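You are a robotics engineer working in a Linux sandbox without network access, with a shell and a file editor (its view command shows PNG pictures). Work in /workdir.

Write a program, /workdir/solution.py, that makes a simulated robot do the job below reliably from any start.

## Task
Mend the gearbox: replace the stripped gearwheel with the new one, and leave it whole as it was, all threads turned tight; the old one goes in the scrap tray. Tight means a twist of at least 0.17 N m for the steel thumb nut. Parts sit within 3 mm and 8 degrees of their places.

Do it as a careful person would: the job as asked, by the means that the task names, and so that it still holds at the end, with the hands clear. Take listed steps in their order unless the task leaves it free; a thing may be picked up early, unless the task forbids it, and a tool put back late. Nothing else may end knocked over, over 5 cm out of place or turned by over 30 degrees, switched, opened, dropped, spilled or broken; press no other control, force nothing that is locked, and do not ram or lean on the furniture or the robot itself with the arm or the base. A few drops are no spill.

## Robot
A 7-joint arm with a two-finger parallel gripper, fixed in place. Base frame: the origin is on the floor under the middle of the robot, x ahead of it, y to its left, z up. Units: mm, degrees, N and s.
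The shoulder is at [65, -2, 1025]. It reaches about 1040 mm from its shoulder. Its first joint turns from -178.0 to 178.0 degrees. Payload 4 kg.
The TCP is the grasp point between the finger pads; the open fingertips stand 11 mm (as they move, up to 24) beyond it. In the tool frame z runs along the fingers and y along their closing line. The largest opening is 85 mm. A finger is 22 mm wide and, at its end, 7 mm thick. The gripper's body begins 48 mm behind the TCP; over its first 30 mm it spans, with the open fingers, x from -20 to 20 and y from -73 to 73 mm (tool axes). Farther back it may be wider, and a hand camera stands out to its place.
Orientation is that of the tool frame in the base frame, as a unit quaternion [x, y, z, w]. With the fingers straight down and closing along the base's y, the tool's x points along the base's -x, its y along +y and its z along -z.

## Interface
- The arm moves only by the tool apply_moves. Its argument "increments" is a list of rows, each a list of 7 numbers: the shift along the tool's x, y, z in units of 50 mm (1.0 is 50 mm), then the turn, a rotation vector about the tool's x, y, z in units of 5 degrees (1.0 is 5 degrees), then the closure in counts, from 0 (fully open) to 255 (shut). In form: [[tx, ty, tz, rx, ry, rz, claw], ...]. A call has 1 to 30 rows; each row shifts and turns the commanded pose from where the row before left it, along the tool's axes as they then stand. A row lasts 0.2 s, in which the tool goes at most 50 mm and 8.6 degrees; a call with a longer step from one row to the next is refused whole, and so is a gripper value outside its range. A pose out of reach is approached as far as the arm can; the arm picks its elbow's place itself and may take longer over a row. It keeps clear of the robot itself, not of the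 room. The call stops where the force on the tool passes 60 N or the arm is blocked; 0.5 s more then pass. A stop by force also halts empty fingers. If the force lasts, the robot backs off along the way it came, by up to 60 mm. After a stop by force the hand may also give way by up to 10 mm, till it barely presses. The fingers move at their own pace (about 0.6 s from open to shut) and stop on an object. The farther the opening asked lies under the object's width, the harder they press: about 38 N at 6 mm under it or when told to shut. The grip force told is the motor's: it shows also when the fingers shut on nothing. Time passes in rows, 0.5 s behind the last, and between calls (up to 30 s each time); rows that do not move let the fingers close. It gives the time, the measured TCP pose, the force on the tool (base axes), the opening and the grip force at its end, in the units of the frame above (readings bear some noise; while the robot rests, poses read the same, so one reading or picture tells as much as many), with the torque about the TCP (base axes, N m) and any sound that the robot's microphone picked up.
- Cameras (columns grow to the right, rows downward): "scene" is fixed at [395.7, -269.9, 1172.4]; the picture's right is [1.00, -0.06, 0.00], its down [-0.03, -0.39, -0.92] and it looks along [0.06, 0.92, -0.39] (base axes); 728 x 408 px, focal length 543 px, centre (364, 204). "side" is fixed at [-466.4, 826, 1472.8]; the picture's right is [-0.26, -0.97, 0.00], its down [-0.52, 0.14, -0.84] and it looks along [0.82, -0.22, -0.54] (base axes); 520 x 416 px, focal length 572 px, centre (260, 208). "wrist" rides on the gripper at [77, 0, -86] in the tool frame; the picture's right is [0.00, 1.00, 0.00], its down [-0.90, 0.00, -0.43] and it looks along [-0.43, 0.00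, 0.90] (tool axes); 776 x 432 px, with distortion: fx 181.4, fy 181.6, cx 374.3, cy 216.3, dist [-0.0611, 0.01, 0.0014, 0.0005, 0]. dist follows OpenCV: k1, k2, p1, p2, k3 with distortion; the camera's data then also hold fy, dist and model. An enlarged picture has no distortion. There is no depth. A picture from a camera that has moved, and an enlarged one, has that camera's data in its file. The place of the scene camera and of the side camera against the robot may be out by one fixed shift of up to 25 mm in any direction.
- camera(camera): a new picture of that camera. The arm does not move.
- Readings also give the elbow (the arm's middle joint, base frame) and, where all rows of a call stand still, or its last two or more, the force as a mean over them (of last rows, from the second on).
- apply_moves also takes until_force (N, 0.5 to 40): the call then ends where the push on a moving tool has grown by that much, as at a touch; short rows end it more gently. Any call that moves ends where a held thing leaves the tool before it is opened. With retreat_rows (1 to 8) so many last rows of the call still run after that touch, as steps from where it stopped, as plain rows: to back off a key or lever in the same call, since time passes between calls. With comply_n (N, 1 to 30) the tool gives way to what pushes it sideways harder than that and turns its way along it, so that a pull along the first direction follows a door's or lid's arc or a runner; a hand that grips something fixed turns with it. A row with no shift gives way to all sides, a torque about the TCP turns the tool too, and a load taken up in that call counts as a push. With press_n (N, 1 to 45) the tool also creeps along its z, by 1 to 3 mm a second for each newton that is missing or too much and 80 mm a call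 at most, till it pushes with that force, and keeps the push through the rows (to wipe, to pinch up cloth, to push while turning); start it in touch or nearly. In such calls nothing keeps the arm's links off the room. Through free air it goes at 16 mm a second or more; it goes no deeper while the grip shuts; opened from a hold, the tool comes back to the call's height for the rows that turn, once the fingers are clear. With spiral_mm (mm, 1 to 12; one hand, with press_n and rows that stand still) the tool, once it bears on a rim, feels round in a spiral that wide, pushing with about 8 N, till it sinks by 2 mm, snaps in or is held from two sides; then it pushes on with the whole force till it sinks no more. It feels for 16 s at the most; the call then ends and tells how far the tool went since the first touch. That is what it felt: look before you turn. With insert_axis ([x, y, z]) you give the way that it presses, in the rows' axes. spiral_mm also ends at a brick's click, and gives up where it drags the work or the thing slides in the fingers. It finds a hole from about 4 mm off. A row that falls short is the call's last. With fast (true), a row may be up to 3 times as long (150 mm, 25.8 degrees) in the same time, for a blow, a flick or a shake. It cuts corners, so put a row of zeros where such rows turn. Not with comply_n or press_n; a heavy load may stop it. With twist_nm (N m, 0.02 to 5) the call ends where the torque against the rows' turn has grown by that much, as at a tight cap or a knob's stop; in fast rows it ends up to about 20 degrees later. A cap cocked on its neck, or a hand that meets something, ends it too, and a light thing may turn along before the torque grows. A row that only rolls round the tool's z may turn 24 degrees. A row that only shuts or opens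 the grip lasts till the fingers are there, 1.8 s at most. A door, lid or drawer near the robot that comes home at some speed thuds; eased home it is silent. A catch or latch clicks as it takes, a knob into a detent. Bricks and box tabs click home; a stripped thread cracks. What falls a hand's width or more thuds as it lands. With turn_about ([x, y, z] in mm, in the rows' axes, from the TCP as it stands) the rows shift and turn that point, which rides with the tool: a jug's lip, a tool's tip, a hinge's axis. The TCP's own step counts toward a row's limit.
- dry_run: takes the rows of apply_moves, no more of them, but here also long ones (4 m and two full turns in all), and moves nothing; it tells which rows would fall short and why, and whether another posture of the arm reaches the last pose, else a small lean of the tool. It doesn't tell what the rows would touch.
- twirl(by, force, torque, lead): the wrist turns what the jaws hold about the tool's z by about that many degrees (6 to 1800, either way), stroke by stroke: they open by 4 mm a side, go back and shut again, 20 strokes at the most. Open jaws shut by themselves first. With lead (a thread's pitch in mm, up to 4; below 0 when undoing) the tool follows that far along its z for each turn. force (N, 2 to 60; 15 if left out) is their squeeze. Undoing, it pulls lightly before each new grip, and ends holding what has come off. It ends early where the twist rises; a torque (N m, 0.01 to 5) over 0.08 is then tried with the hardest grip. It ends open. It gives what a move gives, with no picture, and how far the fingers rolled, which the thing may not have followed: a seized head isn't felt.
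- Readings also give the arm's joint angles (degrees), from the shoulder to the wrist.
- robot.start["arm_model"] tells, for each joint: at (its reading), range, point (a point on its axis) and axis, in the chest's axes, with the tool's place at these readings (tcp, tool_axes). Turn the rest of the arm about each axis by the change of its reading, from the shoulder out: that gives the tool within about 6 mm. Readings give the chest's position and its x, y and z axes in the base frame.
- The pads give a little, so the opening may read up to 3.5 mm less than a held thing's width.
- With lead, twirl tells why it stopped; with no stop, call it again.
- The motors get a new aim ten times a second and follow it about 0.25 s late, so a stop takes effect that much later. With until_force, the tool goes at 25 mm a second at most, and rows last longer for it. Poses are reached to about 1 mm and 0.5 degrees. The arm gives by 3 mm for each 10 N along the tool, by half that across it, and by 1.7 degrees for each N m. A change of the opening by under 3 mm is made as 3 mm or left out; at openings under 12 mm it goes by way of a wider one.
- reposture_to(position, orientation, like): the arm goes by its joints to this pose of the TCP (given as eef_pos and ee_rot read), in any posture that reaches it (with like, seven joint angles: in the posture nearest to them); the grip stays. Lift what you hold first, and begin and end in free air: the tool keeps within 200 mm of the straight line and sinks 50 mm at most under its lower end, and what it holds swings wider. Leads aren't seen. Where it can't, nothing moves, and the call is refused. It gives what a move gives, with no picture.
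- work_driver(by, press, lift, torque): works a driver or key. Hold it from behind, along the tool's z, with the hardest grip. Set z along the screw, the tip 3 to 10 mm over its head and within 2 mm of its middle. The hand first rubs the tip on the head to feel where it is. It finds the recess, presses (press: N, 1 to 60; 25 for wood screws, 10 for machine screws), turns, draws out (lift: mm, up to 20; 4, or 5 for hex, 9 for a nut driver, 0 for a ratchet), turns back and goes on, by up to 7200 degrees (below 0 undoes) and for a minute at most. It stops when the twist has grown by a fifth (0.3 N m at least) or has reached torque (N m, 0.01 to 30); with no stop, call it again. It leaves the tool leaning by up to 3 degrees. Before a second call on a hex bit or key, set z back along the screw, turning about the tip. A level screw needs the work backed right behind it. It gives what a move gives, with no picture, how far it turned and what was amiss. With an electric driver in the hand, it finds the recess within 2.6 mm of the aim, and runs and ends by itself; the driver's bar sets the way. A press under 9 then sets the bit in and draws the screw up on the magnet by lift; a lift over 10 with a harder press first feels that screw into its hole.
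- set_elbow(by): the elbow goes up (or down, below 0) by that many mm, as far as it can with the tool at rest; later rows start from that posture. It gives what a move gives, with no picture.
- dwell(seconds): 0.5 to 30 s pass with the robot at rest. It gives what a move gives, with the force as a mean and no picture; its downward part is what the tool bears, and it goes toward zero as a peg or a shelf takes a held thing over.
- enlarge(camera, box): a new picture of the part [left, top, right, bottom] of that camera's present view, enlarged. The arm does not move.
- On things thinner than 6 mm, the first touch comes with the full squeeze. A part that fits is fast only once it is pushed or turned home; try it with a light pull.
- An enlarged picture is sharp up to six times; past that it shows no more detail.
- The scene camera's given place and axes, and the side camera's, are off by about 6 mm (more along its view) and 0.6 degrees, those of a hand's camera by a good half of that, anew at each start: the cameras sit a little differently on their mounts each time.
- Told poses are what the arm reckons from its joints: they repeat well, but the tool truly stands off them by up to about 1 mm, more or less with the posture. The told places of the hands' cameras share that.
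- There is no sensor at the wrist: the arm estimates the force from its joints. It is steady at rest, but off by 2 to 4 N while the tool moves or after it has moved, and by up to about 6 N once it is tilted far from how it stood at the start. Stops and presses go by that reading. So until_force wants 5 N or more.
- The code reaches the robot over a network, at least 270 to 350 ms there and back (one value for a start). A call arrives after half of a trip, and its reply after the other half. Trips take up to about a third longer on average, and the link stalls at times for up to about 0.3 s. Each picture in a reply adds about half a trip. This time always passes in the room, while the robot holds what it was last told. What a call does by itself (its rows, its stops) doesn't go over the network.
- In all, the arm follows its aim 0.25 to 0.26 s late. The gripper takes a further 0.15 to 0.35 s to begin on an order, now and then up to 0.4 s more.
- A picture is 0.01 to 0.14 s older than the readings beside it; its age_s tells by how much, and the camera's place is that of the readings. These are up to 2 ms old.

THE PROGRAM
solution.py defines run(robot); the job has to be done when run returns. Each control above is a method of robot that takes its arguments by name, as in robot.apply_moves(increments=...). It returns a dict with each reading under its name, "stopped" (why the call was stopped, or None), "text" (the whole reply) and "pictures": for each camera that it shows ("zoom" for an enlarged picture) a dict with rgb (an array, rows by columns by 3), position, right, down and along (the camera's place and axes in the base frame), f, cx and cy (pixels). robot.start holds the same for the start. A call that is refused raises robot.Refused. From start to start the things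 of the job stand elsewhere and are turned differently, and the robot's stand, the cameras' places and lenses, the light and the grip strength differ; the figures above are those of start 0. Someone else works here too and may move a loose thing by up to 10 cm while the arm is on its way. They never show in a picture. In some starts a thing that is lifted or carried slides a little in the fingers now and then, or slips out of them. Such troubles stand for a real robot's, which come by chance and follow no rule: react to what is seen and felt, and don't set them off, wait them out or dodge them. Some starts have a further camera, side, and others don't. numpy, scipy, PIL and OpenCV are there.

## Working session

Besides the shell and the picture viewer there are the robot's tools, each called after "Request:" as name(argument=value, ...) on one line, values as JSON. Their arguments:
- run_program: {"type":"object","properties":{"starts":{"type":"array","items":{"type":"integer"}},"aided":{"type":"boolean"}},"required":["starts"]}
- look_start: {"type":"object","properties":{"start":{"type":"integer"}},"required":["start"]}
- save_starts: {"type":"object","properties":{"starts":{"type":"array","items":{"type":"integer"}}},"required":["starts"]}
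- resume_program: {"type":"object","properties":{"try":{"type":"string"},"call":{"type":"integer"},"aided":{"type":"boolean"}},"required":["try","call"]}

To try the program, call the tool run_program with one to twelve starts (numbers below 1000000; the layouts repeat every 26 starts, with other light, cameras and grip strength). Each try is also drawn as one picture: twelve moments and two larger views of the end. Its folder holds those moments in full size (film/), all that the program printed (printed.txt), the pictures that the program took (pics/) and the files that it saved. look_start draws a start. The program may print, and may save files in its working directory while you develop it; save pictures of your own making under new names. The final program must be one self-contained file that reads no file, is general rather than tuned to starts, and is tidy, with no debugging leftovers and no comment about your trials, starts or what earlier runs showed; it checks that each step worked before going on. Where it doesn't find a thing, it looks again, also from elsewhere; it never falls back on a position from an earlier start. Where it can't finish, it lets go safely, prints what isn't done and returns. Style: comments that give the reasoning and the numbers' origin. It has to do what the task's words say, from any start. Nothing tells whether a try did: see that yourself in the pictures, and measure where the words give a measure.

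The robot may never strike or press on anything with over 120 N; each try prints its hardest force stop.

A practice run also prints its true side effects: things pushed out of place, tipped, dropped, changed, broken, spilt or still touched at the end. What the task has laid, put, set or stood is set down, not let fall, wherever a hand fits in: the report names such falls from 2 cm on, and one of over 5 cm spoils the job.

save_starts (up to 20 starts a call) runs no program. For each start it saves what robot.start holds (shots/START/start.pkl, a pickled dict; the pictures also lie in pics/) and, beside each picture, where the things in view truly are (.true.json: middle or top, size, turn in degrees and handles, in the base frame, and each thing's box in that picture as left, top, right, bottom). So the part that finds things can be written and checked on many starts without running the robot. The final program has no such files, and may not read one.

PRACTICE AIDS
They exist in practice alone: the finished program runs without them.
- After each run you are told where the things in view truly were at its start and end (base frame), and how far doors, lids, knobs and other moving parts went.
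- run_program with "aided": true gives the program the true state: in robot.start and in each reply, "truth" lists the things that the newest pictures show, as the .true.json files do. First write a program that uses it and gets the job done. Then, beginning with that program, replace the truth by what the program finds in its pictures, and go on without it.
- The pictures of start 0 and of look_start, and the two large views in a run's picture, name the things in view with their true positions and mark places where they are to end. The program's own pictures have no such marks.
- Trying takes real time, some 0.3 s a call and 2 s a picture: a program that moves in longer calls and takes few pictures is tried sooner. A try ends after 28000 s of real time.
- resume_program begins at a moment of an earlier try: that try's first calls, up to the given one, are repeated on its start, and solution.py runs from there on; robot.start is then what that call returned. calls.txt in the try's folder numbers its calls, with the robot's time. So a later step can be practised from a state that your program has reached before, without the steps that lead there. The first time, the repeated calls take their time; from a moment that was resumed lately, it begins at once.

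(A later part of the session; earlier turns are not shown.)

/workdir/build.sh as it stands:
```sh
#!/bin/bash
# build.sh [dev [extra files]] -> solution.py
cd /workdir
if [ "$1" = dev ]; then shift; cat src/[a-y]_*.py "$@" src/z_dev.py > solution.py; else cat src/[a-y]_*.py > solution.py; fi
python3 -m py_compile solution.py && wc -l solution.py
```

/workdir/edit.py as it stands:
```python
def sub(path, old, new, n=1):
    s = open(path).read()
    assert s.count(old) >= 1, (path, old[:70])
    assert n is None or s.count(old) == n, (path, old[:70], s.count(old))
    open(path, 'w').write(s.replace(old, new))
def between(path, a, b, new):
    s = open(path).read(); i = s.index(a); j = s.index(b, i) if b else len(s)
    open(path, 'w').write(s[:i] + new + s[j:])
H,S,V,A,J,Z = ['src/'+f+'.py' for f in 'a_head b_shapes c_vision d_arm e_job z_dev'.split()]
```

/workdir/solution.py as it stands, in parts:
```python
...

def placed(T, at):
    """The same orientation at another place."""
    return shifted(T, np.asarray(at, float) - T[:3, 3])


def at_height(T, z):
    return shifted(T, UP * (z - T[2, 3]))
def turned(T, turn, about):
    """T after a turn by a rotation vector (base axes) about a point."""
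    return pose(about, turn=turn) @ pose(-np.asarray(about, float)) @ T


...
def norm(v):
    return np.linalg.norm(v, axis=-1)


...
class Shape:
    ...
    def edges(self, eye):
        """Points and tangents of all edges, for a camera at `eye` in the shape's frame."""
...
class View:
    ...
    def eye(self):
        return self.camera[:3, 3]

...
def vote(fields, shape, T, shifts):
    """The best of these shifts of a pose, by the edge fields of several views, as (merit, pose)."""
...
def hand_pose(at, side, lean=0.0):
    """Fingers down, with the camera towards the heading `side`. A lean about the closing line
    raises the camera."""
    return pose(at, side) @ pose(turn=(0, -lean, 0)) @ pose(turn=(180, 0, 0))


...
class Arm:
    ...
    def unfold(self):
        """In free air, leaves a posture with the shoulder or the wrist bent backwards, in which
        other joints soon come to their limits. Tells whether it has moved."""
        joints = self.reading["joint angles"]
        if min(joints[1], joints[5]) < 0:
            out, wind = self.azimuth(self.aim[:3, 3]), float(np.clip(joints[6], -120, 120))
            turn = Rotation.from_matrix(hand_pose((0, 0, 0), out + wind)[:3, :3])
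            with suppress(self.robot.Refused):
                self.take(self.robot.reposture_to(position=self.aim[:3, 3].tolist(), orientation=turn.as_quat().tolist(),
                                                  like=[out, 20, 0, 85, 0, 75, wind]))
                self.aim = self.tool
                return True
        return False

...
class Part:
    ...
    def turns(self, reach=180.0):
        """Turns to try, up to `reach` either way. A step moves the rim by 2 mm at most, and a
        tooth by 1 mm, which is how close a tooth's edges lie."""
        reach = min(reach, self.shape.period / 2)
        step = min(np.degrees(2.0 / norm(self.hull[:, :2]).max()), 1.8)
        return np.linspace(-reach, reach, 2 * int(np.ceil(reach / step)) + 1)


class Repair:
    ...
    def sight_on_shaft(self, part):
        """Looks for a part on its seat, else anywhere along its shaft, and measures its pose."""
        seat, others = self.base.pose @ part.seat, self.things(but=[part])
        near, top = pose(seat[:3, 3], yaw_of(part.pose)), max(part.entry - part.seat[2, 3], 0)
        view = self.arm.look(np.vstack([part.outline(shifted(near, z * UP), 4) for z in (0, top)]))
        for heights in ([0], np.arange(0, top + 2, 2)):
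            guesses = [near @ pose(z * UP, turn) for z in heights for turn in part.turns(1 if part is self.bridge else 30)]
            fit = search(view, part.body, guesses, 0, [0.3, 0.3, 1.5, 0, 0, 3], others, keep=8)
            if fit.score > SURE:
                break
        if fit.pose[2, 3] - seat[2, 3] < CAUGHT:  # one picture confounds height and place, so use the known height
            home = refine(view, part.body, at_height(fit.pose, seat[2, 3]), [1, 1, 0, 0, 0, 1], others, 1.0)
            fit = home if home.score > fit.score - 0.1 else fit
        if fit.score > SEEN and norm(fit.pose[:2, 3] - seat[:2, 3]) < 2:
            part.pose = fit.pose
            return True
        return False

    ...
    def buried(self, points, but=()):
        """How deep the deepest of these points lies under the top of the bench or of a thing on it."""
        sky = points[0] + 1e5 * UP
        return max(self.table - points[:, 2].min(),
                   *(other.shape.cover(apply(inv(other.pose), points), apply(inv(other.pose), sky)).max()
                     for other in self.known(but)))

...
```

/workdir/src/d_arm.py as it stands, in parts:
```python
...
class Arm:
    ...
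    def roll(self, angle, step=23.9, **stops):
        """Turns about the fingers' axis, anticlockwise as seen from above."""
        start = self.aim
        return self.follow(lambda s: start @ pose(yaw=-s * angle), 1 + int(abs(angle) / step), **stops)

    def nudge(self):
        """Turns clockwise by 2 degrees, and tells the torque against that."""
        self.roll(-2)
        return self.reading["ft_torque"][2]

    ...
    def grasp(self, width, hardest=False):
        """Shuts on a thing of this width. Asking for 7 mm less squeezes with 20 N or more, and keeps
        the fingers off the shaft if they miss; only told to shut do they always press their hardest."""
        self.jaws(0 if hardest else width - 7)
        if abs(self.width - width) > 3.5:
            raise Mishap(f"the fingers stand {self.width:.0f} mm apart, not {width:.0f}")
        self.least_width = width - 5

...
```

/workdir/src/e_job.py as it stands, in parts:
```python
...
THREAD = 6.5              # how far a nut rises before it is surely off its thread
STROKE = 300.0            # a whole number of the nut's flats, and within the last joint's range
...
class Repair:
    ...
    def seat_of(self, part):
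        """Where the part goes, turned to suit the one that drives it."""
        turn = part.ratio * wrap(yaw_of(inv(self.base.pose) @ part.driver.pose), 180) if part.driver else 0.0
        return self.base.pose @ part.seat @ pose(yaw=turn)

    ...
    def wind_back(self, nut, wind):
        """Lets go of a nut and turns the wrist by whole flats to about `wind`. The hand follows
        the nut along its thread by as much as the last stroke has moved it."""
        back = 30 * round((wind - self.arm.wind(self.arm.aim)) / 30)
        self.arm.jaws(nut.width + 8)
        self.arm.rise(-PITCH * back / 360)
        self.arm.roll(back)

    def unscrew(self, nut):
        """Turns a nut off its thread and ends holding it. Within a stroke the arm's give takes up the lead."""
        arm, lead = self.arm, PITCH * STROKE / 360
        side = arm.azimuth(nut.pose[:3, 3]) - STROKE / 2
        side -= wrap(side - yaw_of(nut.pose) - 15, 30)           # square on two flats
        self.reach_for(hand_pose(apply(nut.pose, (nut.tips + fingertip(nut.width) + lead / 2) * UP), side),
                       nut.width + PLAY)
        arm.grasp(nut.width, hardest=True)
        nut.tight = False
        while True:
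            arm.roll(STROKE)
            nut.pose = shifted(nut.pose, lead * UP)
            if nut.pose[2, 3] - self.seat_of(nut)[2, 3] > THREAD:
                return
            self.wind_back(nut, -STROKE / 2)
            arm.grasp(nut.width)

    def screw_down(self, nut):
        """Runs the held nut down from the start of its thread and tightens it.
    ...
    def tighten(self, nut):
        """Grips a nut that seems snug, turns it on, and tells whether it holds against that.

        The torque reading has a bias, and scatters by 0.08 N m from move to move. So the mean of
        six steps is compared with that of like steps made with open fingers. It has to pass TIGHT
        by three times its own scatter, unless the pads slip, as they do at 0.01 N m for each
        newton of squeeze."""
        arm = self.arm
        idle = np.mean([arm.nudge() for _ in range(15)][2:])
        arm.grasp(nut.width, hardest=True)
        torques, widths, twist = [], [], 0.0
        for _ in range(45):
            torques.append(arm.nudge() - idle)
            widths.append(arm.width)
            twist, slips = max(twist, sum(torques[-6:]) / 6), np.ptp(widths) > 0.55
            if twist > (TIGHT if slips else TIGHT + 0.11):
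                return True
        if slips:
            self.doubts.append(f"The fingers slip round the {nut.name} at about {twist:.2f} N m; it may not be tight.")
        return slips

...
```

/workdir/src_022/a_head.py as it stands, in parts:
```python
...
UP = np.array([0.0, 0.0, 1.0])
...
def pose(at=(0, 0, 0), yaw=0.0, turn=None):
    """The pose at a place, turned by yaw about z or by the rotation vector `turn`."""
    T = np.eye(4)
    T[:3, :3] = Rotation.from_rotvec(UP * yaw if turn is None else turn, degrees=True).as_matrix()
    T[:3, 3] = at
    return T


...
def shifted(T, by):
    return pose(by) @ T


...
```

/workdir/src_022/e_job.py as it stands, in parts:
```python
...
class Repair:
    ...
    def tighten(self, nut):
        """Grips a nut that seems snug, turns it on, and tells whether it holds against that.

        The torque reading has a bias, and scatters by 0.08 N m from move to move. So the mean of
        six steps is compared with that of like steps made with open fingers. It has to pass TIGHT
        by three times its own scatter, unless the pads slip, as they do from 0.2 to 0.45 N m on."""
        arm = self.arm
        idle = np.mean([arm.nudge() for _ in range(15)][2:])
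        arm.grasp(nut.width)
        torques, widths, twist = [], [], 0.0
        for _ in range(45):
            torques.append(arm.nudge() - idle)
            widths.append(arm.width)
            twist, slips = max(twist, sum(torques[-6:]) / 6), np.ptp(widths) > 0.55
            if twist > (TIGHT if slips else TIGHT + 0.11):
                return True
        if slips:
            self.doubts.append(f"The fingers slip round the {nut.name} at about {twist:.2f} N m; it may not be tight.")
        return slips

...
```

```bash
cd /workdir; cat src/c_vision.py
```

```text
# ----------------------------------------------------------------------------- vision

Fit = namedtuple("Fit", "pose score count")   # score: the share of the visible edges that are there


def evidence(fit):
    """How many more edges a fit has found than the 40 in 100 that chance may give."""
    return fit.count * (fit.score - 0.4)


class View:
    """A picture without distortion and the pose of its camera (x right, y down, z ahead)."""

    def __init__(self, picture, correction=np.eye(4)):
        self.told = np.eye(4)
        axes = np.array([picture["right"], picture["down"], picture["along"]], float).T
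        self.told[:3, :3] = Rotation.from_matrix(axes).as_matrix()
        self.told[:3, 3] = picture["position"]
        self.camera = self.told @ correction
        self.f = float(picture["f"])
        self.centre = np.array([picture["cx"], picture["cy"]]) - 0.5   # pixels count from their middles
        self.rgb = np.ascontiguousarray(picture["rgb"], np.uint8)
        self.size = np.array(self.rgb.shape[1::-1])
        self.lab = cv2.GaussianBlur(cv2.cvtColor(self.rgb.astype(np.float32) / 255, cv2.COLOR_RGB2Lab), (0, 0), 0.8)
        self.blockers = []     # (shape, pose) of what is known to stand in this picture's way

    @property
    def eye(self):
        return self.camera[:3, 3]

    def project(self, points):
        local = (points - self.eye) @ self.camera[:3, :3]
        return self.centre + self.f * local[..., :2] / np.maximum(local[..., 2:], 1.0)

    def directions(self, points, tangents):
        """Which of eight ways each edge runs in the picture."""
        way = self.project(points + 0.1 * tangents) - self.project(points)
        return np.round(np.arctan2(way[:, 1], way[:, 0]) * 8 / np.pi).astype(int) % 8

    def rays(self, pixels):
        flat = (np.asarray(pixels, float) - self.centre) / self.f
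        return np.concatenate([flat, np.ones_like(flat[..., :1])], -1) @ self.camera[:3, :3].T

    def on_level(self, pixels, z):
        rays = self.rays(pixels)
        return self.eye + rays * (z - self.eye[2]) / np.minimum(rays[..., 2:], -1e-3)

    def inside(self, pixels, margin=3):
        return ((pixels >= margin) & (pixels < self.size - 1 - margin)).all(-1)

    def sample(self, image, pixels):
        return cv2.remap(image, pixels.astype(np.float32), None, cv2.INTER_LINEAR, borderMode=cv2.BORDER_REPLICATE)

    def pixel_size(self, point):
        return max(float((point - self.eye) @ self.camera[:3, 2]), 30.0) / self.f

    def open_to(self, points, things=()):
        """Which points lie in the picture and behind nothing that is known."""
        seen = self.inside(self.project(points))
        for shape, T in [*things, *self.blockers]:
            back = inv(T)
            seen[seen] = shape.cover(apply(back, points[seen]), apply(back, self.eye)) == 0
        return seen


def visible_edges(view, body, T, others=()):
    """Edge points and tangents, in the body's frame, of a body (shapes with their poses in it) at T."""
    points, tangents = [], []
    for shape, inner in body:
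        p, t = shape.edges(apply(inv(T @ inner), view.eye))
        points.append(apply(inner, p))
        tangents.append(t @ inner[:3, :3].T)
    points, tangents = np.vstack(points), np.vstack(tangents)
    world = apply(T, points)
    seen = view.open_to(world, [(shape, T @ inner) for shape, inner in body] + list(others))
    seen &= norm(np.cross(unit(world - view.eye), tangents @ T[:3, :3].T)) > 0.25   # not seen end on
    return points[seen], tangents[seen]


def match_edges(view, points, tangents, reach):
    """Looks across each edge, `reach` pixels either way, for a step of colour.

    Returns the normals of the planes through the eye and the steps, how many pixels off they
    lie, and where one was found."""
    pixels = view.project(points)
    along = unit(view.project(points + 0.1 * tangents) - pixels)
    across = np.c_[-along[:, 1], along[:, 0]]
    steps = np.arange(-int(reach) - 3, int(reach) + 4)
    line = pixels[:, None] + steps[None, :, None] * across[:, None]
    colour = sum(view.sample(view.lab, line + k * along[:, None]) for k in (-1.5, 0, 1.5)) / 3
    slope = norm(colour[:, 2:] - colour[:, :-2]) / 2
    left, middle, right = slope[:, :-2], slope[:, 1:-1], slope[:, 2:]
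    steps = steps[2:-2]
    peak = (middle >= left) & (middle > right) & (middle > 0.9)       # grain stays under this
    merit = peak * np.sqrt(middle) * np.exp(-0.5 * (steps / (0.6 * reach + 0.3)) ** 2)
    rows, best = np.arange(len(points)), merit.argmax(1)
    a, b, c = left[rows, best], middle[rows, best], right[rows, best]
    off = steps[best] + np.clip(0.5 * (a - c) / np.minimum(a - 2 * b + c, -1e-6), -0.5, 0.5)
    hit = pixels + off[:, None] * across
    return unit(np.cross(view.rays(hit), view.rays(hit + along))), off, merit[rows, best] > 0


def refine(view, body, T, slack, others=(), reach=2.0, axes=np.eye(3), also=()):
    """Moves a body from T till its edges lie on those of a picture, and of the pictures `also`.

    slack: how far T may be out along and about the three `axes` (mm and degrees; 0 holds it).
    reach: how far from its edge a step of colour is looked for at first (mm)."""
    shown = [(v, *visible_edges(v, body, T, others)) for v in (view, *also)]
    shown = [entry for entry in shown if len(entry[1]) >= 20]
    if not shown:
        return Fit(T, 0.0, 0)
    middle = np.vstack([points for _, points, _ in shown]).mean(0)
    pivot, size = apply(T, middle * UP), view.pixel_size(apply(T, middle))
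    fine = max(0.3 / size, 1.2)
    basis = np.kron(np.eye(2), axes) * slack
    moved, now = np.zeros(6), T
    for pixels in np.r_[np.geomspace(max(reach / size, fine), fine, 6), fine, fine]:
        matches = []
        for v, points, tangents in shown:
            world = apply(now, points)
            matches.append((world, world - v.eye, *match_edges(v, world, tangents @ now[:3, :3].T, pixels)))
        world, rays, planes, off, found = map(np.concatenate, zip(*matches))
        error = (rays * planes).sum(1)
        slopes = np.c_[planes, np.radians(np.cross(world - pivot, planes))] @ basis
        step = np.zeros(6)
        for _ in range(4):   # least squares, reweighted against stray matches; 0.5 mm noise a point
            weight = found / (1 + ((error + slopes @ step) / (0.4 * pixels * size)) ** 2) ** 2 / 0.5 ** 2
            step = -np.linalg.solve(slopes.T @ (slopes * weight[:, None]) + np.eye(6),
                                    slopes.T @ (weight * error) + moved)
        moved += step
        twist = basis @ moved
        now = shifted(turned(T, twist[3:], pivot), twist[:3])
    return Fit(now, float(np.mean(found & (np.abs(off) < fine))), len(found))


def edge_maps(view, blur):
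    """For eight directions, how surely an edge runs that way near each pixel of a picture shrunk
    to about `blur` of its pixels a pixel. Returns the maps and the shrink factor."""
    shrink = min(1.0, 1.5 / blur)
    lab = cv2.resize(view.lab, None, fx=shrink, fy=shrink, interpolation=cv2.INTER_AREA)
    gx, gy = cv2.Sobel(lab, -1, 1, 0) / 8, cv2.Sobel(lab, -1, 0, 1) / 8
    xx, yy, xy = (gx * gx).sum(2), (gy * gy).sum(2), (gx * gy).sum(2)
    strength = (xx + yy) / (xx + yy + 2.0 ** 2)
    normal = 0.5 * np.arctan2(2 * xy, xx - yy)
    maps = [cv2.GaussianBlur(strength * (np.sin(normal - k * np.pi / 8) ** 6 - 0.2), (0, 0), 0.8) for k in range(8)]
    return np.pad(np.array(maps), ((0, 0), (1, 1), (1, 1))), shrink


def search(view, body, guesses, span, slack, others=(), keep=4, axes=np.eye(3)):
    """Slides each guessed pose over the level, `span` mm either way, and refines the best few."""
    size = view.pixel_size(guesses[0][:3, 3])
    stride = max(span / 20, 0.7, 1.2 * size)
    maps, shrink = edge_maps(view, stride / size)
    grid = lattice(stride, span)
    ranked = []
    for T in guesses:
        points, tangents = visible_edges(view, body, T, others)
        if len(points) < 20:
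            continue
        pick = np.random.default_rng(0).permutation(len(points))[:300]
        world = apply(T, points[pick])
        which = view.directions(world, tangents[pick] @ T[:3, :3].T)
        cells = np.floor((view.project(world + grid[:, None]) + 0.5) * shrink).astype(int) + 1
        cells = np.clip(cells, 0, np.array(maps.shape[:0:-1]) - 1)
        merit = maps[which, cells[..., 1], cells[..., 0]].mean(1)
        ranked.append((merit.max(), shifted(T, grid[merit.argmax()])))
    ranked.sort(key=lambda entry: -entry[0])
    fits = [refine(view, body, T, slack, others, 1.5 * stride, axes) for _, T in ranked[:keep]]
    return max(fits, key=lambda fit: fit.score, default=Fit(guesses[0], 0.0, 0))


def edge_fields(view, spread):
    """Edge maps smeared over `spread` pixels, less their surroundings. Smeared, a row of teeth
    answers to a model whose teeth stand elsewhere."""
    maps, shrink = edge_maps(view, 3.0)
    scale = min(1.0, 1.5 / (spread * shrink))
    small = [cv2.resize(m[1:-1, 1:-1], None, fx=scale, fy=scale, interpolation=cv2.INTER_AREA) for m in maps]
    return np.array([cv2.GaussianBlur(m, (0, 0), 1.2) - cv2.GaussianBlur(m, (0, 0), 2.5) for m in small]), shrink * scale


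def vote(fields, shape, T, shifts):
    """The best of these shifts of a pose, by the edge fields of several views, as (merit, pose)."""
    merit = 0.0
    for view, (maps, shrink) in fields.items():
        eye = apply(inv(T), view.eye)
        points, tangents = shape.edges(eye)
        pick = np.random.default_rng(0).permutation(len(points))[:300]
        pick = pick[shape.cover(points[pick], eye) == 0]
        world = apply(T, points[pick])
        which = view.directions(world, tangents[pick] @ T[:3, :3].T)
        slides = np.round((view.project(world.mean(0) + shifts) - view.project(world.mean(0))) * shrink).astype(int)
        cells = np.floor((view.project(world) + 0.5) * shrink).astype(int) + slides.min(0)
        slides -= slides.min(0)
        x, y = (np.clip(cells[:, [k]] + np.arange(slides[:, k].max() + 1), 0, maps.shape[2 - k] - 1) for k in (0, 1))
        merit = merit + maps[which[:, None, None], y[:, :, None], x[:, None]].sum(0)[slides[:, 1], slides[:, 0]]
    return merit.max(), shifted(T, shifts[merit.argmax()])


def lattice(step, span, heights=(0,)):
    line = np.arange(-int(span / step), int(span / step) + 1) * step
    return np.stack(np.meshgrid(line, line, heights), -1).reshape(-1, 3)


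def attitudes(shape, floor):
    """Poses, 15 degrees apart, in which a shape lies on a point. No part comes to rest over 70 mm tall."""
    hull = shape.hull()[::7]
    for tilt in range(0, 181, 15):
        for way in np.linspace(0, 360, max(round(24 * np.sin(np.radians(tilt))), 1), endpoint=False):
            for spin in shape.spins:
                T = pose(floor, turn=tilt * heading(way)) @ pose(-shape.middle(), spin)
                heights = apply(T, hull)[:, 2]
                if np.ptp(heights) < 70:
                    yield shifted(T, (floor[2] - heights.min()) * UP)


def search_tumbled(views, shape, floor, others):
    """Looks in several views for a shape that lies any way up, within 22 mm of a point of the bench
    and up to 55 mm over it. The likeliest attitudes are improved by trial in ever finer fields."""
    hull, middle, rng = shape.hull(), shape.middle(), np.random.default_rng(0)
    size, step = views[0].pixel_size(floor), float(np.clip(hull[:, 0].max() / 10, 1, 3))
    fields = {view: edge_fields(view, step / size) for view in views}
    shifts = lattice(step, 22, np.arange(-12, 46, 2 * step))
    ranked = [vote(fields, shape, T, shifts) for T in attitudes(shape, floor + 10 * UP)]
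    leaders = []
    for _, T in sorted(ranked, key=lambda entry: -entry[0]):
        if len(leaders) < 12 and all(norm(apply(T - L, middle)) > 5 or T[:3, 2] @ L[:3, 2] < 0.93 for L in leaders):
            leaders.append(T)
    lever = np.minimum(1, 30 / hull.max(0)[[1, 0, 0]])       # a long thing is turned by less
    for wobble, keep in ((6, 8), (3, 5)):
        step = max(0.6 * step, 0.6)
        fields = {view: edge_fields(view, step / size) for view in views}
        shifts, ranked = step * lattice(1, 3, range(-6, 7, 2)), []
        for T in leaders:
            best = max((vote(fields, shape, T @ pose(yaw=spin), shifts) for spin in np.arange(0, shape.period or 1, 5)),
                       key=lambda entry: entry[0])
            for turn in rng.normal(0, wobble, (30, 3)) * lever:
                trial = vote(fields, shape, best[1] @ turned(np.eye(4), turn, middle), shifts)
                best = max(best, trial, key=lambda entry: entry[0])
            ranked.append(best)
        leaders = [T for _, T in sorted(ranked, key=lambda entry: -entry[0])[:keep]]
    polish = partial(refine, views[0], [(shape, np.eye(4))], slack=[2, 2, 2, 5, 5, 5], others=others, also=views[1:])
    fits = [polish(polish(T, reach=1.5).pose, reach=1.0) for T in leaders]
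    # Turned over, a part may share its outline with the truth, but it explains fewer edges.
    fits = [fit for fit in fits if lowest(fit.pose, hull) > floor[2] - 2.5]
    return max(fits, key=evidence, default=Fit(None, 0.0, 0))


def solve_mount(views, body, fits, table):
    """The hand camera's true pose in its told one, from views of a body that stands on the table.

    Only the right correction lets the views from all sides agree on where the body is."""
    matches = []
    for view, fit in zip(views, fits):
        points, tangents = visible_edges(view, body, fit.pose)
        planes, _, found = match_edges(view, apply(fit.pose, points), tangents @ fit.pose[:3, :3].T, 1.5)
        matches.append((view.told, points[found], planes[found] @ view.camera[:3, :3]))

    def errors(x):
        correction, T = pose(x[:3], turn=x[3:6]), pose((x[6], x[7], table), x[8])
        return np.concatenate([(apply(inv(told @ correction) @ T, points) * planes).sum(1)
                               for told, points, planes in matches])

    x = least_squares(errors, np.r_[np.zeros(6), fits[0].pose[:2, 3], yaw_of(fits[0].pose)], loss="soft_l1").x
    return pose(x[:3], turn=x[3:6]), pose((x[6], x[7], table), x[8]), float(np.median(np.abs(errors(x))))


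# Hue range (OpenCV's 0 to 180, may wrap) and least saturation. Colour only says where to look;
# the edges decide.
BLUE, GREEN = (102, 122, 95), (45, 90, 70)


def colour_mask(rgb, colour):
    hsv = cv2.cvtColor(cv2.GaussianBlur(rgb, (0, 0), 0.7), cv2.COLOR_RGB2HSV).astype(int)
    low, high, saturation = colour
    return ((hsv[..., 0] - low) % 180 <= high - low) & (hsv[..., 1] >= saturation) & (hsv[..., 2] >= 25)


def patches(mask, join):
    """The pixels (column, row) of each patch of a mask, the largest first; gaps of `join` are bridged."""
    count, labels = cv2.connectedComponents(cv2.dilate(mask.astype(np.uint8), np.ones((join, join), np.uint8)))
    labels = labels * mask
    sizes = np.bincount(labels.ravel(), minlength=count)
    return [np.argwhere(labels == k)[:, ::-1].astype(float) for k in np.argsort(-sizes)[:30] if k and sizes[k] >= 12]


def lens_of(picture):
    """A picture's camera matrix and distortion, as OpenCV takes them."""
    matrix = [[picture["f"], 0, picture["cx"]], [0, picture.get("fy", picture["f"]), picture["cy"]], [0, 0, 1]]
    return np.array(matrix, float), np.array(picture.get("dist", np.zeros(5)), float)


def bridge_sightings(picture):
    """Rays to blue patches with green beside them, as (eye, direction, area at unit distance)."""
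    view, (lens, bend) = View(picture), lens_of(picture)
    near_green = cv2.dilate(colour_mask(view.rgb, GREEN).astype(np.uint8), np.ones((9, 9), np.uint8))
    sightings = []
    for pixels in patches(colour_mask(view.rgb, BLUE), 7)[:8]:
        if near_green[pixels[:, 1].astype(int), pixels[:, 0].astype(int)].any():
            ray = view.rays(cv2.undistortPoints(pixels.mean(0)[None, None], lens, bend, P=lens).ravel())
            sightings.append((view.eye, unit(ray), len(pixels) / view.f ** 2 / norm(ray) ** 3))
    return sightings


def crossings(sightings):
    """Places where two rays meet on something of about the bridge's size, the likeliest first."""
    found = []
    for i, (eye, ray, area) in enumerate(sightings):
        for eye2, ray2, area2 in sightings[:i]:
            if norm(eye - eye2) > 100 and abs(ray @ ray2) < 0.98:
                far, far2 = np.linalg.lstsq(np.c_[ray, -ray2], eye2 - eye, rcond=None)[0]
                a, b = eye + far * ray, eye2 + far2 * ray2
                shown = sorted([area * far ** 2, area2 * far2 ** 2])     # its top has 8200 mm2
                if min(far, far2) > 150 and norm(a - b) < 60 and shown[0] > 300 and shown[1] < 10000:
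                    found.append((shown[0], (a + b) / 2))
    places = []
    for _, place in sorted(found, key=lambda entry: -entry[0]):
        if all(norm(place - other) > 80 for other in places):
            places.append(place)
    return places


def clutter(view, table):
    """Which pixels do not show bare bench: the largest field without sharp edges or strong
    departures from the picture's usual colour. Marks under 15 mm are stains in the wood."""
    logs = np.log(cv2.GaussianBlur(view.rgb.astype(np.float32), (0, 0), 1.0) + 8)
    tone = np.dstack([logs[..., 0] - logs[..., 1], logs[..., 2] - logs[..., 1], logs[..., 1]])
    usual = (np.abs(tone - np.median(tone, (0, 1))) < [0.25, 0.25, 0.9]).all(2)      # shadows stay within this
    slope = np.hypot(norm(cv2.Sobel(view.lab, -1, 1, 0)), norm(cv2.Sobel(view.lab, -1, 0, 1))) / 8
    _, labels = cv2.connectedComponents((usual & (slope < 2.2)).astype(np.uint8), connectivity=4)
    covered = labels != 1 + np.bincount(labels.ravel(), minlength=2)[1:].argmax()
    stain = int(15 / view.pixel_size(view.on_level(view.size / 2, table))) | 1
    disc = cv2.getStructuringElement(cv2.MORPH_ELLIPSE, (stain, stain))
    return cv2.morphologyEx(covered.astype(np.uint8), cv2.MORPH_OPEN, disc).astype(bool)


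def changes(before, after, level):
    """Which pixels of a picture differ from what an earlier one shows at the same place of a level."""
    pixels = np.dstack(np.meshgrid(*map(np.arange, after.size)))
    there = before.project(after.on_level(pixels, level))
    difference = after.lab - before.sample(before.lab, there)
    differs = (norm(difference - np.median(difference, (0, 1))) > 9) & before.inside(there)
    return cv2.morphologyEx(differs.astype(np.uint8), cv2.MORPH_OPEN, np.ones((5, 5), np.uint8)).astype(bool)
```

```bash
cd /workdir; python3 - <<'EOF'
exec(open('/workdir/edit.py').read())
sub(J, '''        while True:
            arm.grasp(nut.width, hardest=nut.tight)
            nut.tight = False
            arm.roll(STROKE)
            nut.pose = shifted(nut.pose, lead * UP)
            if nut.pose[2, 3] - self.seat_of(nut)[2, 3] > THREAD:
                return
            self.wind_back(nut, -STROKE / 2)
''', '''        arm.grasp(nut.width, hardest=True)
        nut.tight = False
        while True:
            arm.roll(STROKE)
            nut.pose = shifted(nut.pose, lead * UP)
            if nut.pose[2, 3] - self.seat_of(nut)[2, 3] > THREAD:
                return
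            self.wind_back(nut, -STROKE / 2)
            arm.grasp(nut.width)
''')
sub(J, '''unless the pads slip, as they do from 0.2 to 0.45 N m on."""
        arm = self.arm
        idle = np.mean([arm.nudge() for _ in range(15)][2:])
        arm.grasp(nut.width)
''', '''unless the pads slip, as they do at 0.01 N m for each
        newton of squeeze."""
        arm = self.arm
        idle = np.mean([arm.nudge() for _ in range(15)][2:])
        arm.grasp(nut.width, hardest=True)
''')
EOF
sed -n '/def unscrew/,/# ---.*the steps/p' src/e_job.py
for s in 43 51; do echo == $s; grep -n "TRUE gearwheel\|!! Mishap the fingers\|> pick new\|> shift new\|< sight_loose" runs/022_start$s/log.txt | sed -E 's/ +/ /g' | grep -B6 -A4 "fingers stand" | cut -c1-120; done
```

```text
    def unscrew(self, nut):
        """Turns a nut off its thread and ends holding it. Within a stroke the arm's give takes up the lead."""
        arm, lead = self.arm, PITCH * STROKE / 360
        side = arm.azimuth(nut.pose[:3, 3]) - STROKE / 2
        side -= wrap(side - yaw_of(nut.pose) - 15, 30)           # square on two flats
        self.reach_for(hand_pose(apply(nut.pose, (nut.tips + fingertip(nut.width) + lead / 2) * UP), side),
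                       nut.width + PLAY)
        arm.grasp(nut.width, hardest=True)
        nut.tight = False
        while True:
            arm.roll(STROKE)
            nut.pose = shifted(nut.pose, lead * UP)
            if nut.pose[2, 3] - self.seat_of(nut)[2, 3] > THREAD:
                return
            self.wind_back(nut, -STROKE / 2)
            arm.grasp(nut.width)

    def screw_down(self, nut):
        """Runs the held nut down from the start of its thread and tightens it.

        Once it is snug, the pads ride up from its flats (23.2 mm across) onto its corners (24 mm).
        Each corner passed shoves the gearbox by a millimetre, so the last turn is made in steps."""
        arm, ahead, flats = self.arm, 360 * THREAD / PITCH, self.arm.width
        self.held, nut.pose = None, arm.tool @ self.grip         # from here on it must not be lifted
        arm.rise(-1.2)                                           # about 4 N, for the thread to take
        while ahead > -720:
            wind = arm.wind(arm.aim)
            snug = arm.roll(-min(wind + STROKE / 2, max(ahead - 270, 20)), twist_nm=0.4) or arm.width > flats + 0.25
            ahead -= wind - arm.wind(arm.aim)
            if snug or arm.wind(arm.aim) < 5 - STROKE / 2:
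                self.wind_back(nut, STROKE / 2)
                nut.tight = snug and self.tighten(nut)
                if nut.tight:
                    return arm.jaws(nut.width + PLAY)
                arm.grasp(nut.width)
        raise Mishap("its thread has not taken")

    def tighten(self, nut):
        """Grips a nut that seems snug, turns it on, and tells whether it holds against that.

        The torque reading has a bias, and scatters by 0.08 N m from move to move. So the mean of
        six steps is compared with that of like steps made with open fingers. It has to pass TIGHT
        by three times its own scatter, unless the pads slip, as they do at 0.01 N m for each
        newton of squeeze."""
        arm = self.arm
        idle = np.mean([arm.nudge() for _ in range(15)][2:])
        arm.grasp(nut.width, hardest=True)
        torques, widths, twist = [], [], 0.0
        for _ in range(45):
            torques.append(arm.nudge() - idle)
            widths.append(arm.width)
            twist, slips = max(twist, sum(torques[-6:]) / 6), np.ptp(widths) > 0.55
            if twist > (TIGHT if slips else TIGHT + 0.11):
                return True
        if slips:
            self.doubts.append(f"The fingers slip round the {nut.name} at about {twist:.2f} N m; it may not be tight.")
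        return slips

    # ------------------------------------------------------------------------- the steps
== 43
542: < sight_loose True
580: < sight_loose True
586: < sight_loose True
587:> shift new gearwheel mount seated [rt 942]
608: < sight_loose True
609: > pick new gearwheel [rt 966]
615: !! Mishap the fingers stand 21 mm apart, not 28
624: TRUE gearwheel (543.0, 282.0, 750.0) -36.0 0 [740.0, 761.0]
636: > pick new gearwheel [rt 1014]
643: TRUE gearwheel (543.0, 283.0, 751.0) -36.0 0 [740.0, 761.0]
651: TRUE gearwheel (458.0, 472.0, 827.0) 29.0 0 [816.0, 837.0]
== 51
579: < sight_loose True
617: < sight_loose True
623: < sight_loose True
624:> shift new gearwheel mount seated [rt 989]
645: < sight_loose True
646: > pick new gearwheel [rt 1002]
652: !! Mishap the fingers stand 21 mm apart, not 28
661: TRUE gearwheel (585.0, 211.0, 750.0) 145.0 0 [740.0, 761.0]
673: > pick new gearwheel [rt 1046]
680: TRUE gearwheel (585.0, 211.0, 751.0) 145.0 0 [740.0, 761.0]
688: TRUE gearwheel (458.0, 401.0, 827.0) 135.0 0 [816.0, 838.0]
```

```bash
cd /workdir; for s in 43 51; do grep -m2 "TRUE gearwheel" runs/022_start$s/log.txt | sed -E 's/ +/ /g'; done
./build.sh dev; timeout 500 python3 smoke.py 23 38 2>&1 | tail -3
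./build.sh; python3 -m pyflakes solution.py 2>&1 | head; awk 'length>120{print NR": "length": "$0}' solution.py; grep -n -i "trial\|truth\|open(\|pickle\|debug\|earlier\|start [0-9]" solution.py
python3 - <<'EOF'
import ast,re
s=open('/workdir/solution.py').read()
t=ast.parse(s)
for n in ast.walk(t):
    if isinstance(n,(ast.FunctionDef,ast.ClassDef)) and len(re.findall(r'\b'+n.name+r'\b',s))<2: print('unused',n.name)
    if isinstance(n,ast.FunctionDef):
        names=[x for x in ast.walk(n) if isinstance(x,ast.Name)]
        for a in [x.arg for x in n.args.args]+[x.id for x in names if isinstance(x.ctx,ast.Store)]:
            if a not in ('self','_') and not any(x.id==a and isinstance(x.ctx,ast.Load) for x in names): print('unused in',n.name,a)
for n in t.body:
    if isinstance(n,ast.Assign):
        for x in ast.walk(n.targets[0]):
            if isinstance(x,ast.Name) and len(re.findall(r'\b'+x.id+r'\b',s))<2: print('unused',x.id)
EOF
```

```text
 TRUE gearwheel (552.0, 223.0, 750.0) -36.0 0 [740.0, 761.0]
 TRUE gearwheel (543.0, 282.0, 750.0) -36.0 0 [740.0, 761.0]
 TRUE gearwheel (599.0, 282.0, 750.0) 145.0 0 [740.0, 761.0]
 TRUE gearwheel (585.0, 211.0, 750.0) 145.0 0 [740.0, 761.0]
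1756 solution.py
23 ok
38 mishap there was no room for the fingers
1675 solution.py
python3.13: No module named pyflakes
503: 121:     return np.array([cv2.GaussianBlur(m, (0, 0), 1.2) - cv2.GaussianBlur(m, (0, 0), 2.5) for m in small]), shrink * scale
765: 121:                 self.take(self.robot.reposture_to(position=self.aim[:3, 3].tolist(), orientation=turn.as_quat().tolist(),
927: 122:         self.nuts = [Part(f"thumb nut at the {end} end", nut_shape(), (x, 0, 49), 58, [(23.2, 3, 14)], range(15, 360, 30))
1126: 123:             guesses = [near @ pose(z * UP, turn) for z in heights for turn in part.turns(1 if part is self.bridge else 30)]
1331: 122:         for band, side, swing in product(part.bands[:1 + part.fallen], part.sides, range(-180, 180, 3 + 3 * part.fallen)):
1362: 126:         way = min(ways, key=lambda w: sum(self.buried(own + by, [part]) for by in w) - 0.1 * norm(around - top - w[-1]).min())
1380: 122:         """The pads shift a part as they shut. Its height is known as long as it stands, so one picture fixes the rest."""
1419: 123:             guesses = [shifted(other.pose, share * lift) @ pose(yaw=turn) for share in shares for turn in other.turns(2.5)]
543:    and up to 55 mm over it. The likeliest attitudes are improved by trial in ever finer fields."""
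562:                trial = vote(fields, shape, best[1] @ turned(np.eye(4), turn, middle), shifts)
563:                best = max(best, trial, key=lambda entry: entry[0])
568:    # Turned over, a part may share its outline with the truth, but it explains fewer edges.
662:    """Which pixels of a picture differ from what an earlier one shows at the same place of a level."""
unused placed
unused run
```

```bash
cd /workdir; python3 - <<'EOF'
exec(open('/workdir/edit.py').read())
sub(H, '''def placed(T, at):
    """The same orientation at another place."""
    return shifted(T, np.asarray(at, float) - T[:3, 3])


''', '')
sub(V, '''    return np.array([cv2.GaussianBlur(m, (0, 0), 1.2) - cv2.GaussianBlur(m, (0, 0), 2.5) for m in small]), shrink * scale
''', '''    fields = [cv2.GaussianBlur(m, (0, 0), 1.2) - cv2.GaussianBlur(m, (0, 0), 2.5) for m in small]
    return np.array(fields), shrink * scale
''')
sub(V, 'are improved by trial in ever finer fields', 'are improved by small turns in ever finer fields')
sub(V, '''                trial = vote(fields, shape, best[1] @ turned(np.eye(4), turn, middle), shifts)
                best = max(best, trial, key''', '''                wobbled = vote(fields, shape, best[1] @ turned(np.eye(4), turn, middle), shifts)
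                best = max(best, wobbled, key''')
sub(V, '# Turned over, a part may share its outline with the truth, but it explains fewer edges.',
       '# The wrong way up, a model may still fit the outline, but it explains fewer edges.')
sub(A, '''            turn = Rotation.from_matrix(hand_pose((0, 0, 0), out + wind)[:3, :3])
''', '''            turn = Rotation.from_matrix(hand_pose((0, 0, 0), out + wind)[:3, :3]).as_quat()
''')
sub(A, 'orientation=turn.as_quat().tolist(),', 'orientation=turn.tolist(),')
sub(J, '''(x, 0, 49), 58, [(23.2, 3, 14)], range(15, 360, 30))
''', '''(x, 0, 49), 58, [(23.2, 3, 14)],
                          range(15, 360, 30))
''')
sub(J, '''        for heights in ([0], np.arange(0, top + 2, 2)):
            guesses = [near @ pose(z * UP, turn) for z in heights for turn in part.turns(1 if part is self.bridge else 30)]
''', '''        turns = part.turns(1 if part is self.bridge else 30)
        for heights in ([0], np.arange(0, top + 2, 2)):
            guesses = [near @ pose(z * UP, turn) for z in heights for turn in turns]
''')
sub(J, '''        for band, side, swing in product(part.bands[:1 + part.fallen], part.sides, range(-180, 180, 3 + 3 * part.fallen)):
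''', '''        bands, step = (part.bands, 6) if part.fallen else (part.bands[:1], 3)
        for band, side, swing in product(bands, part.sides, range(-180, 180, step)):
''')
sub(J, '''        way = min(ways, key=lambda w: sum(self.buried(own + by, [part]) for by in w) - 0.1 * norm(around - top - w[-1]).min())
''', '''        way = min(ways, key=lambda w: sum(self.buried(own + by, [part]) for by in w)
                  - 0.1 * norm(around - top - w[-1]).min())
''')
sub(J, '''"""The pads shift a part as they shut. Its height is known as long as it stands, so one picture fixes the rest."""''',
       '''"""The pads shift a part as they shut. While it stands its height is known, so one picture fixes the rest."""''')
sub(J, '''            guesses = [shifted(other.pose, share * lift) @ pose(yaw=turn) for share in shares for turn in other.turns(2.5)]
''', '''            guesses = [shifted(other.pose, share * lift) @ pose(yaw=turn)
                       for share in shares for turn in other.turns(2.5)]
''')
EOF
grep -l "placed(" *.py | grep -v solution; ./build.sh dev; timeout 500 python3 smoke.py 23 38 2>&1 | tail -3
./build.sh; awk 'length>120{print NR": "length}' solution.py; grep -c "DEV TAIL" solution.py; rm -rf src_024; cp -r src src_024; md5sum solution.py
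```

```text
x_data.py
x_drop.py
1757 solution.py
23 ok
38 mishap there was no room for the fingers
1676 solution.py
0
f2ddf8b523a23b3a2e4b29578827e046  solution.py
```

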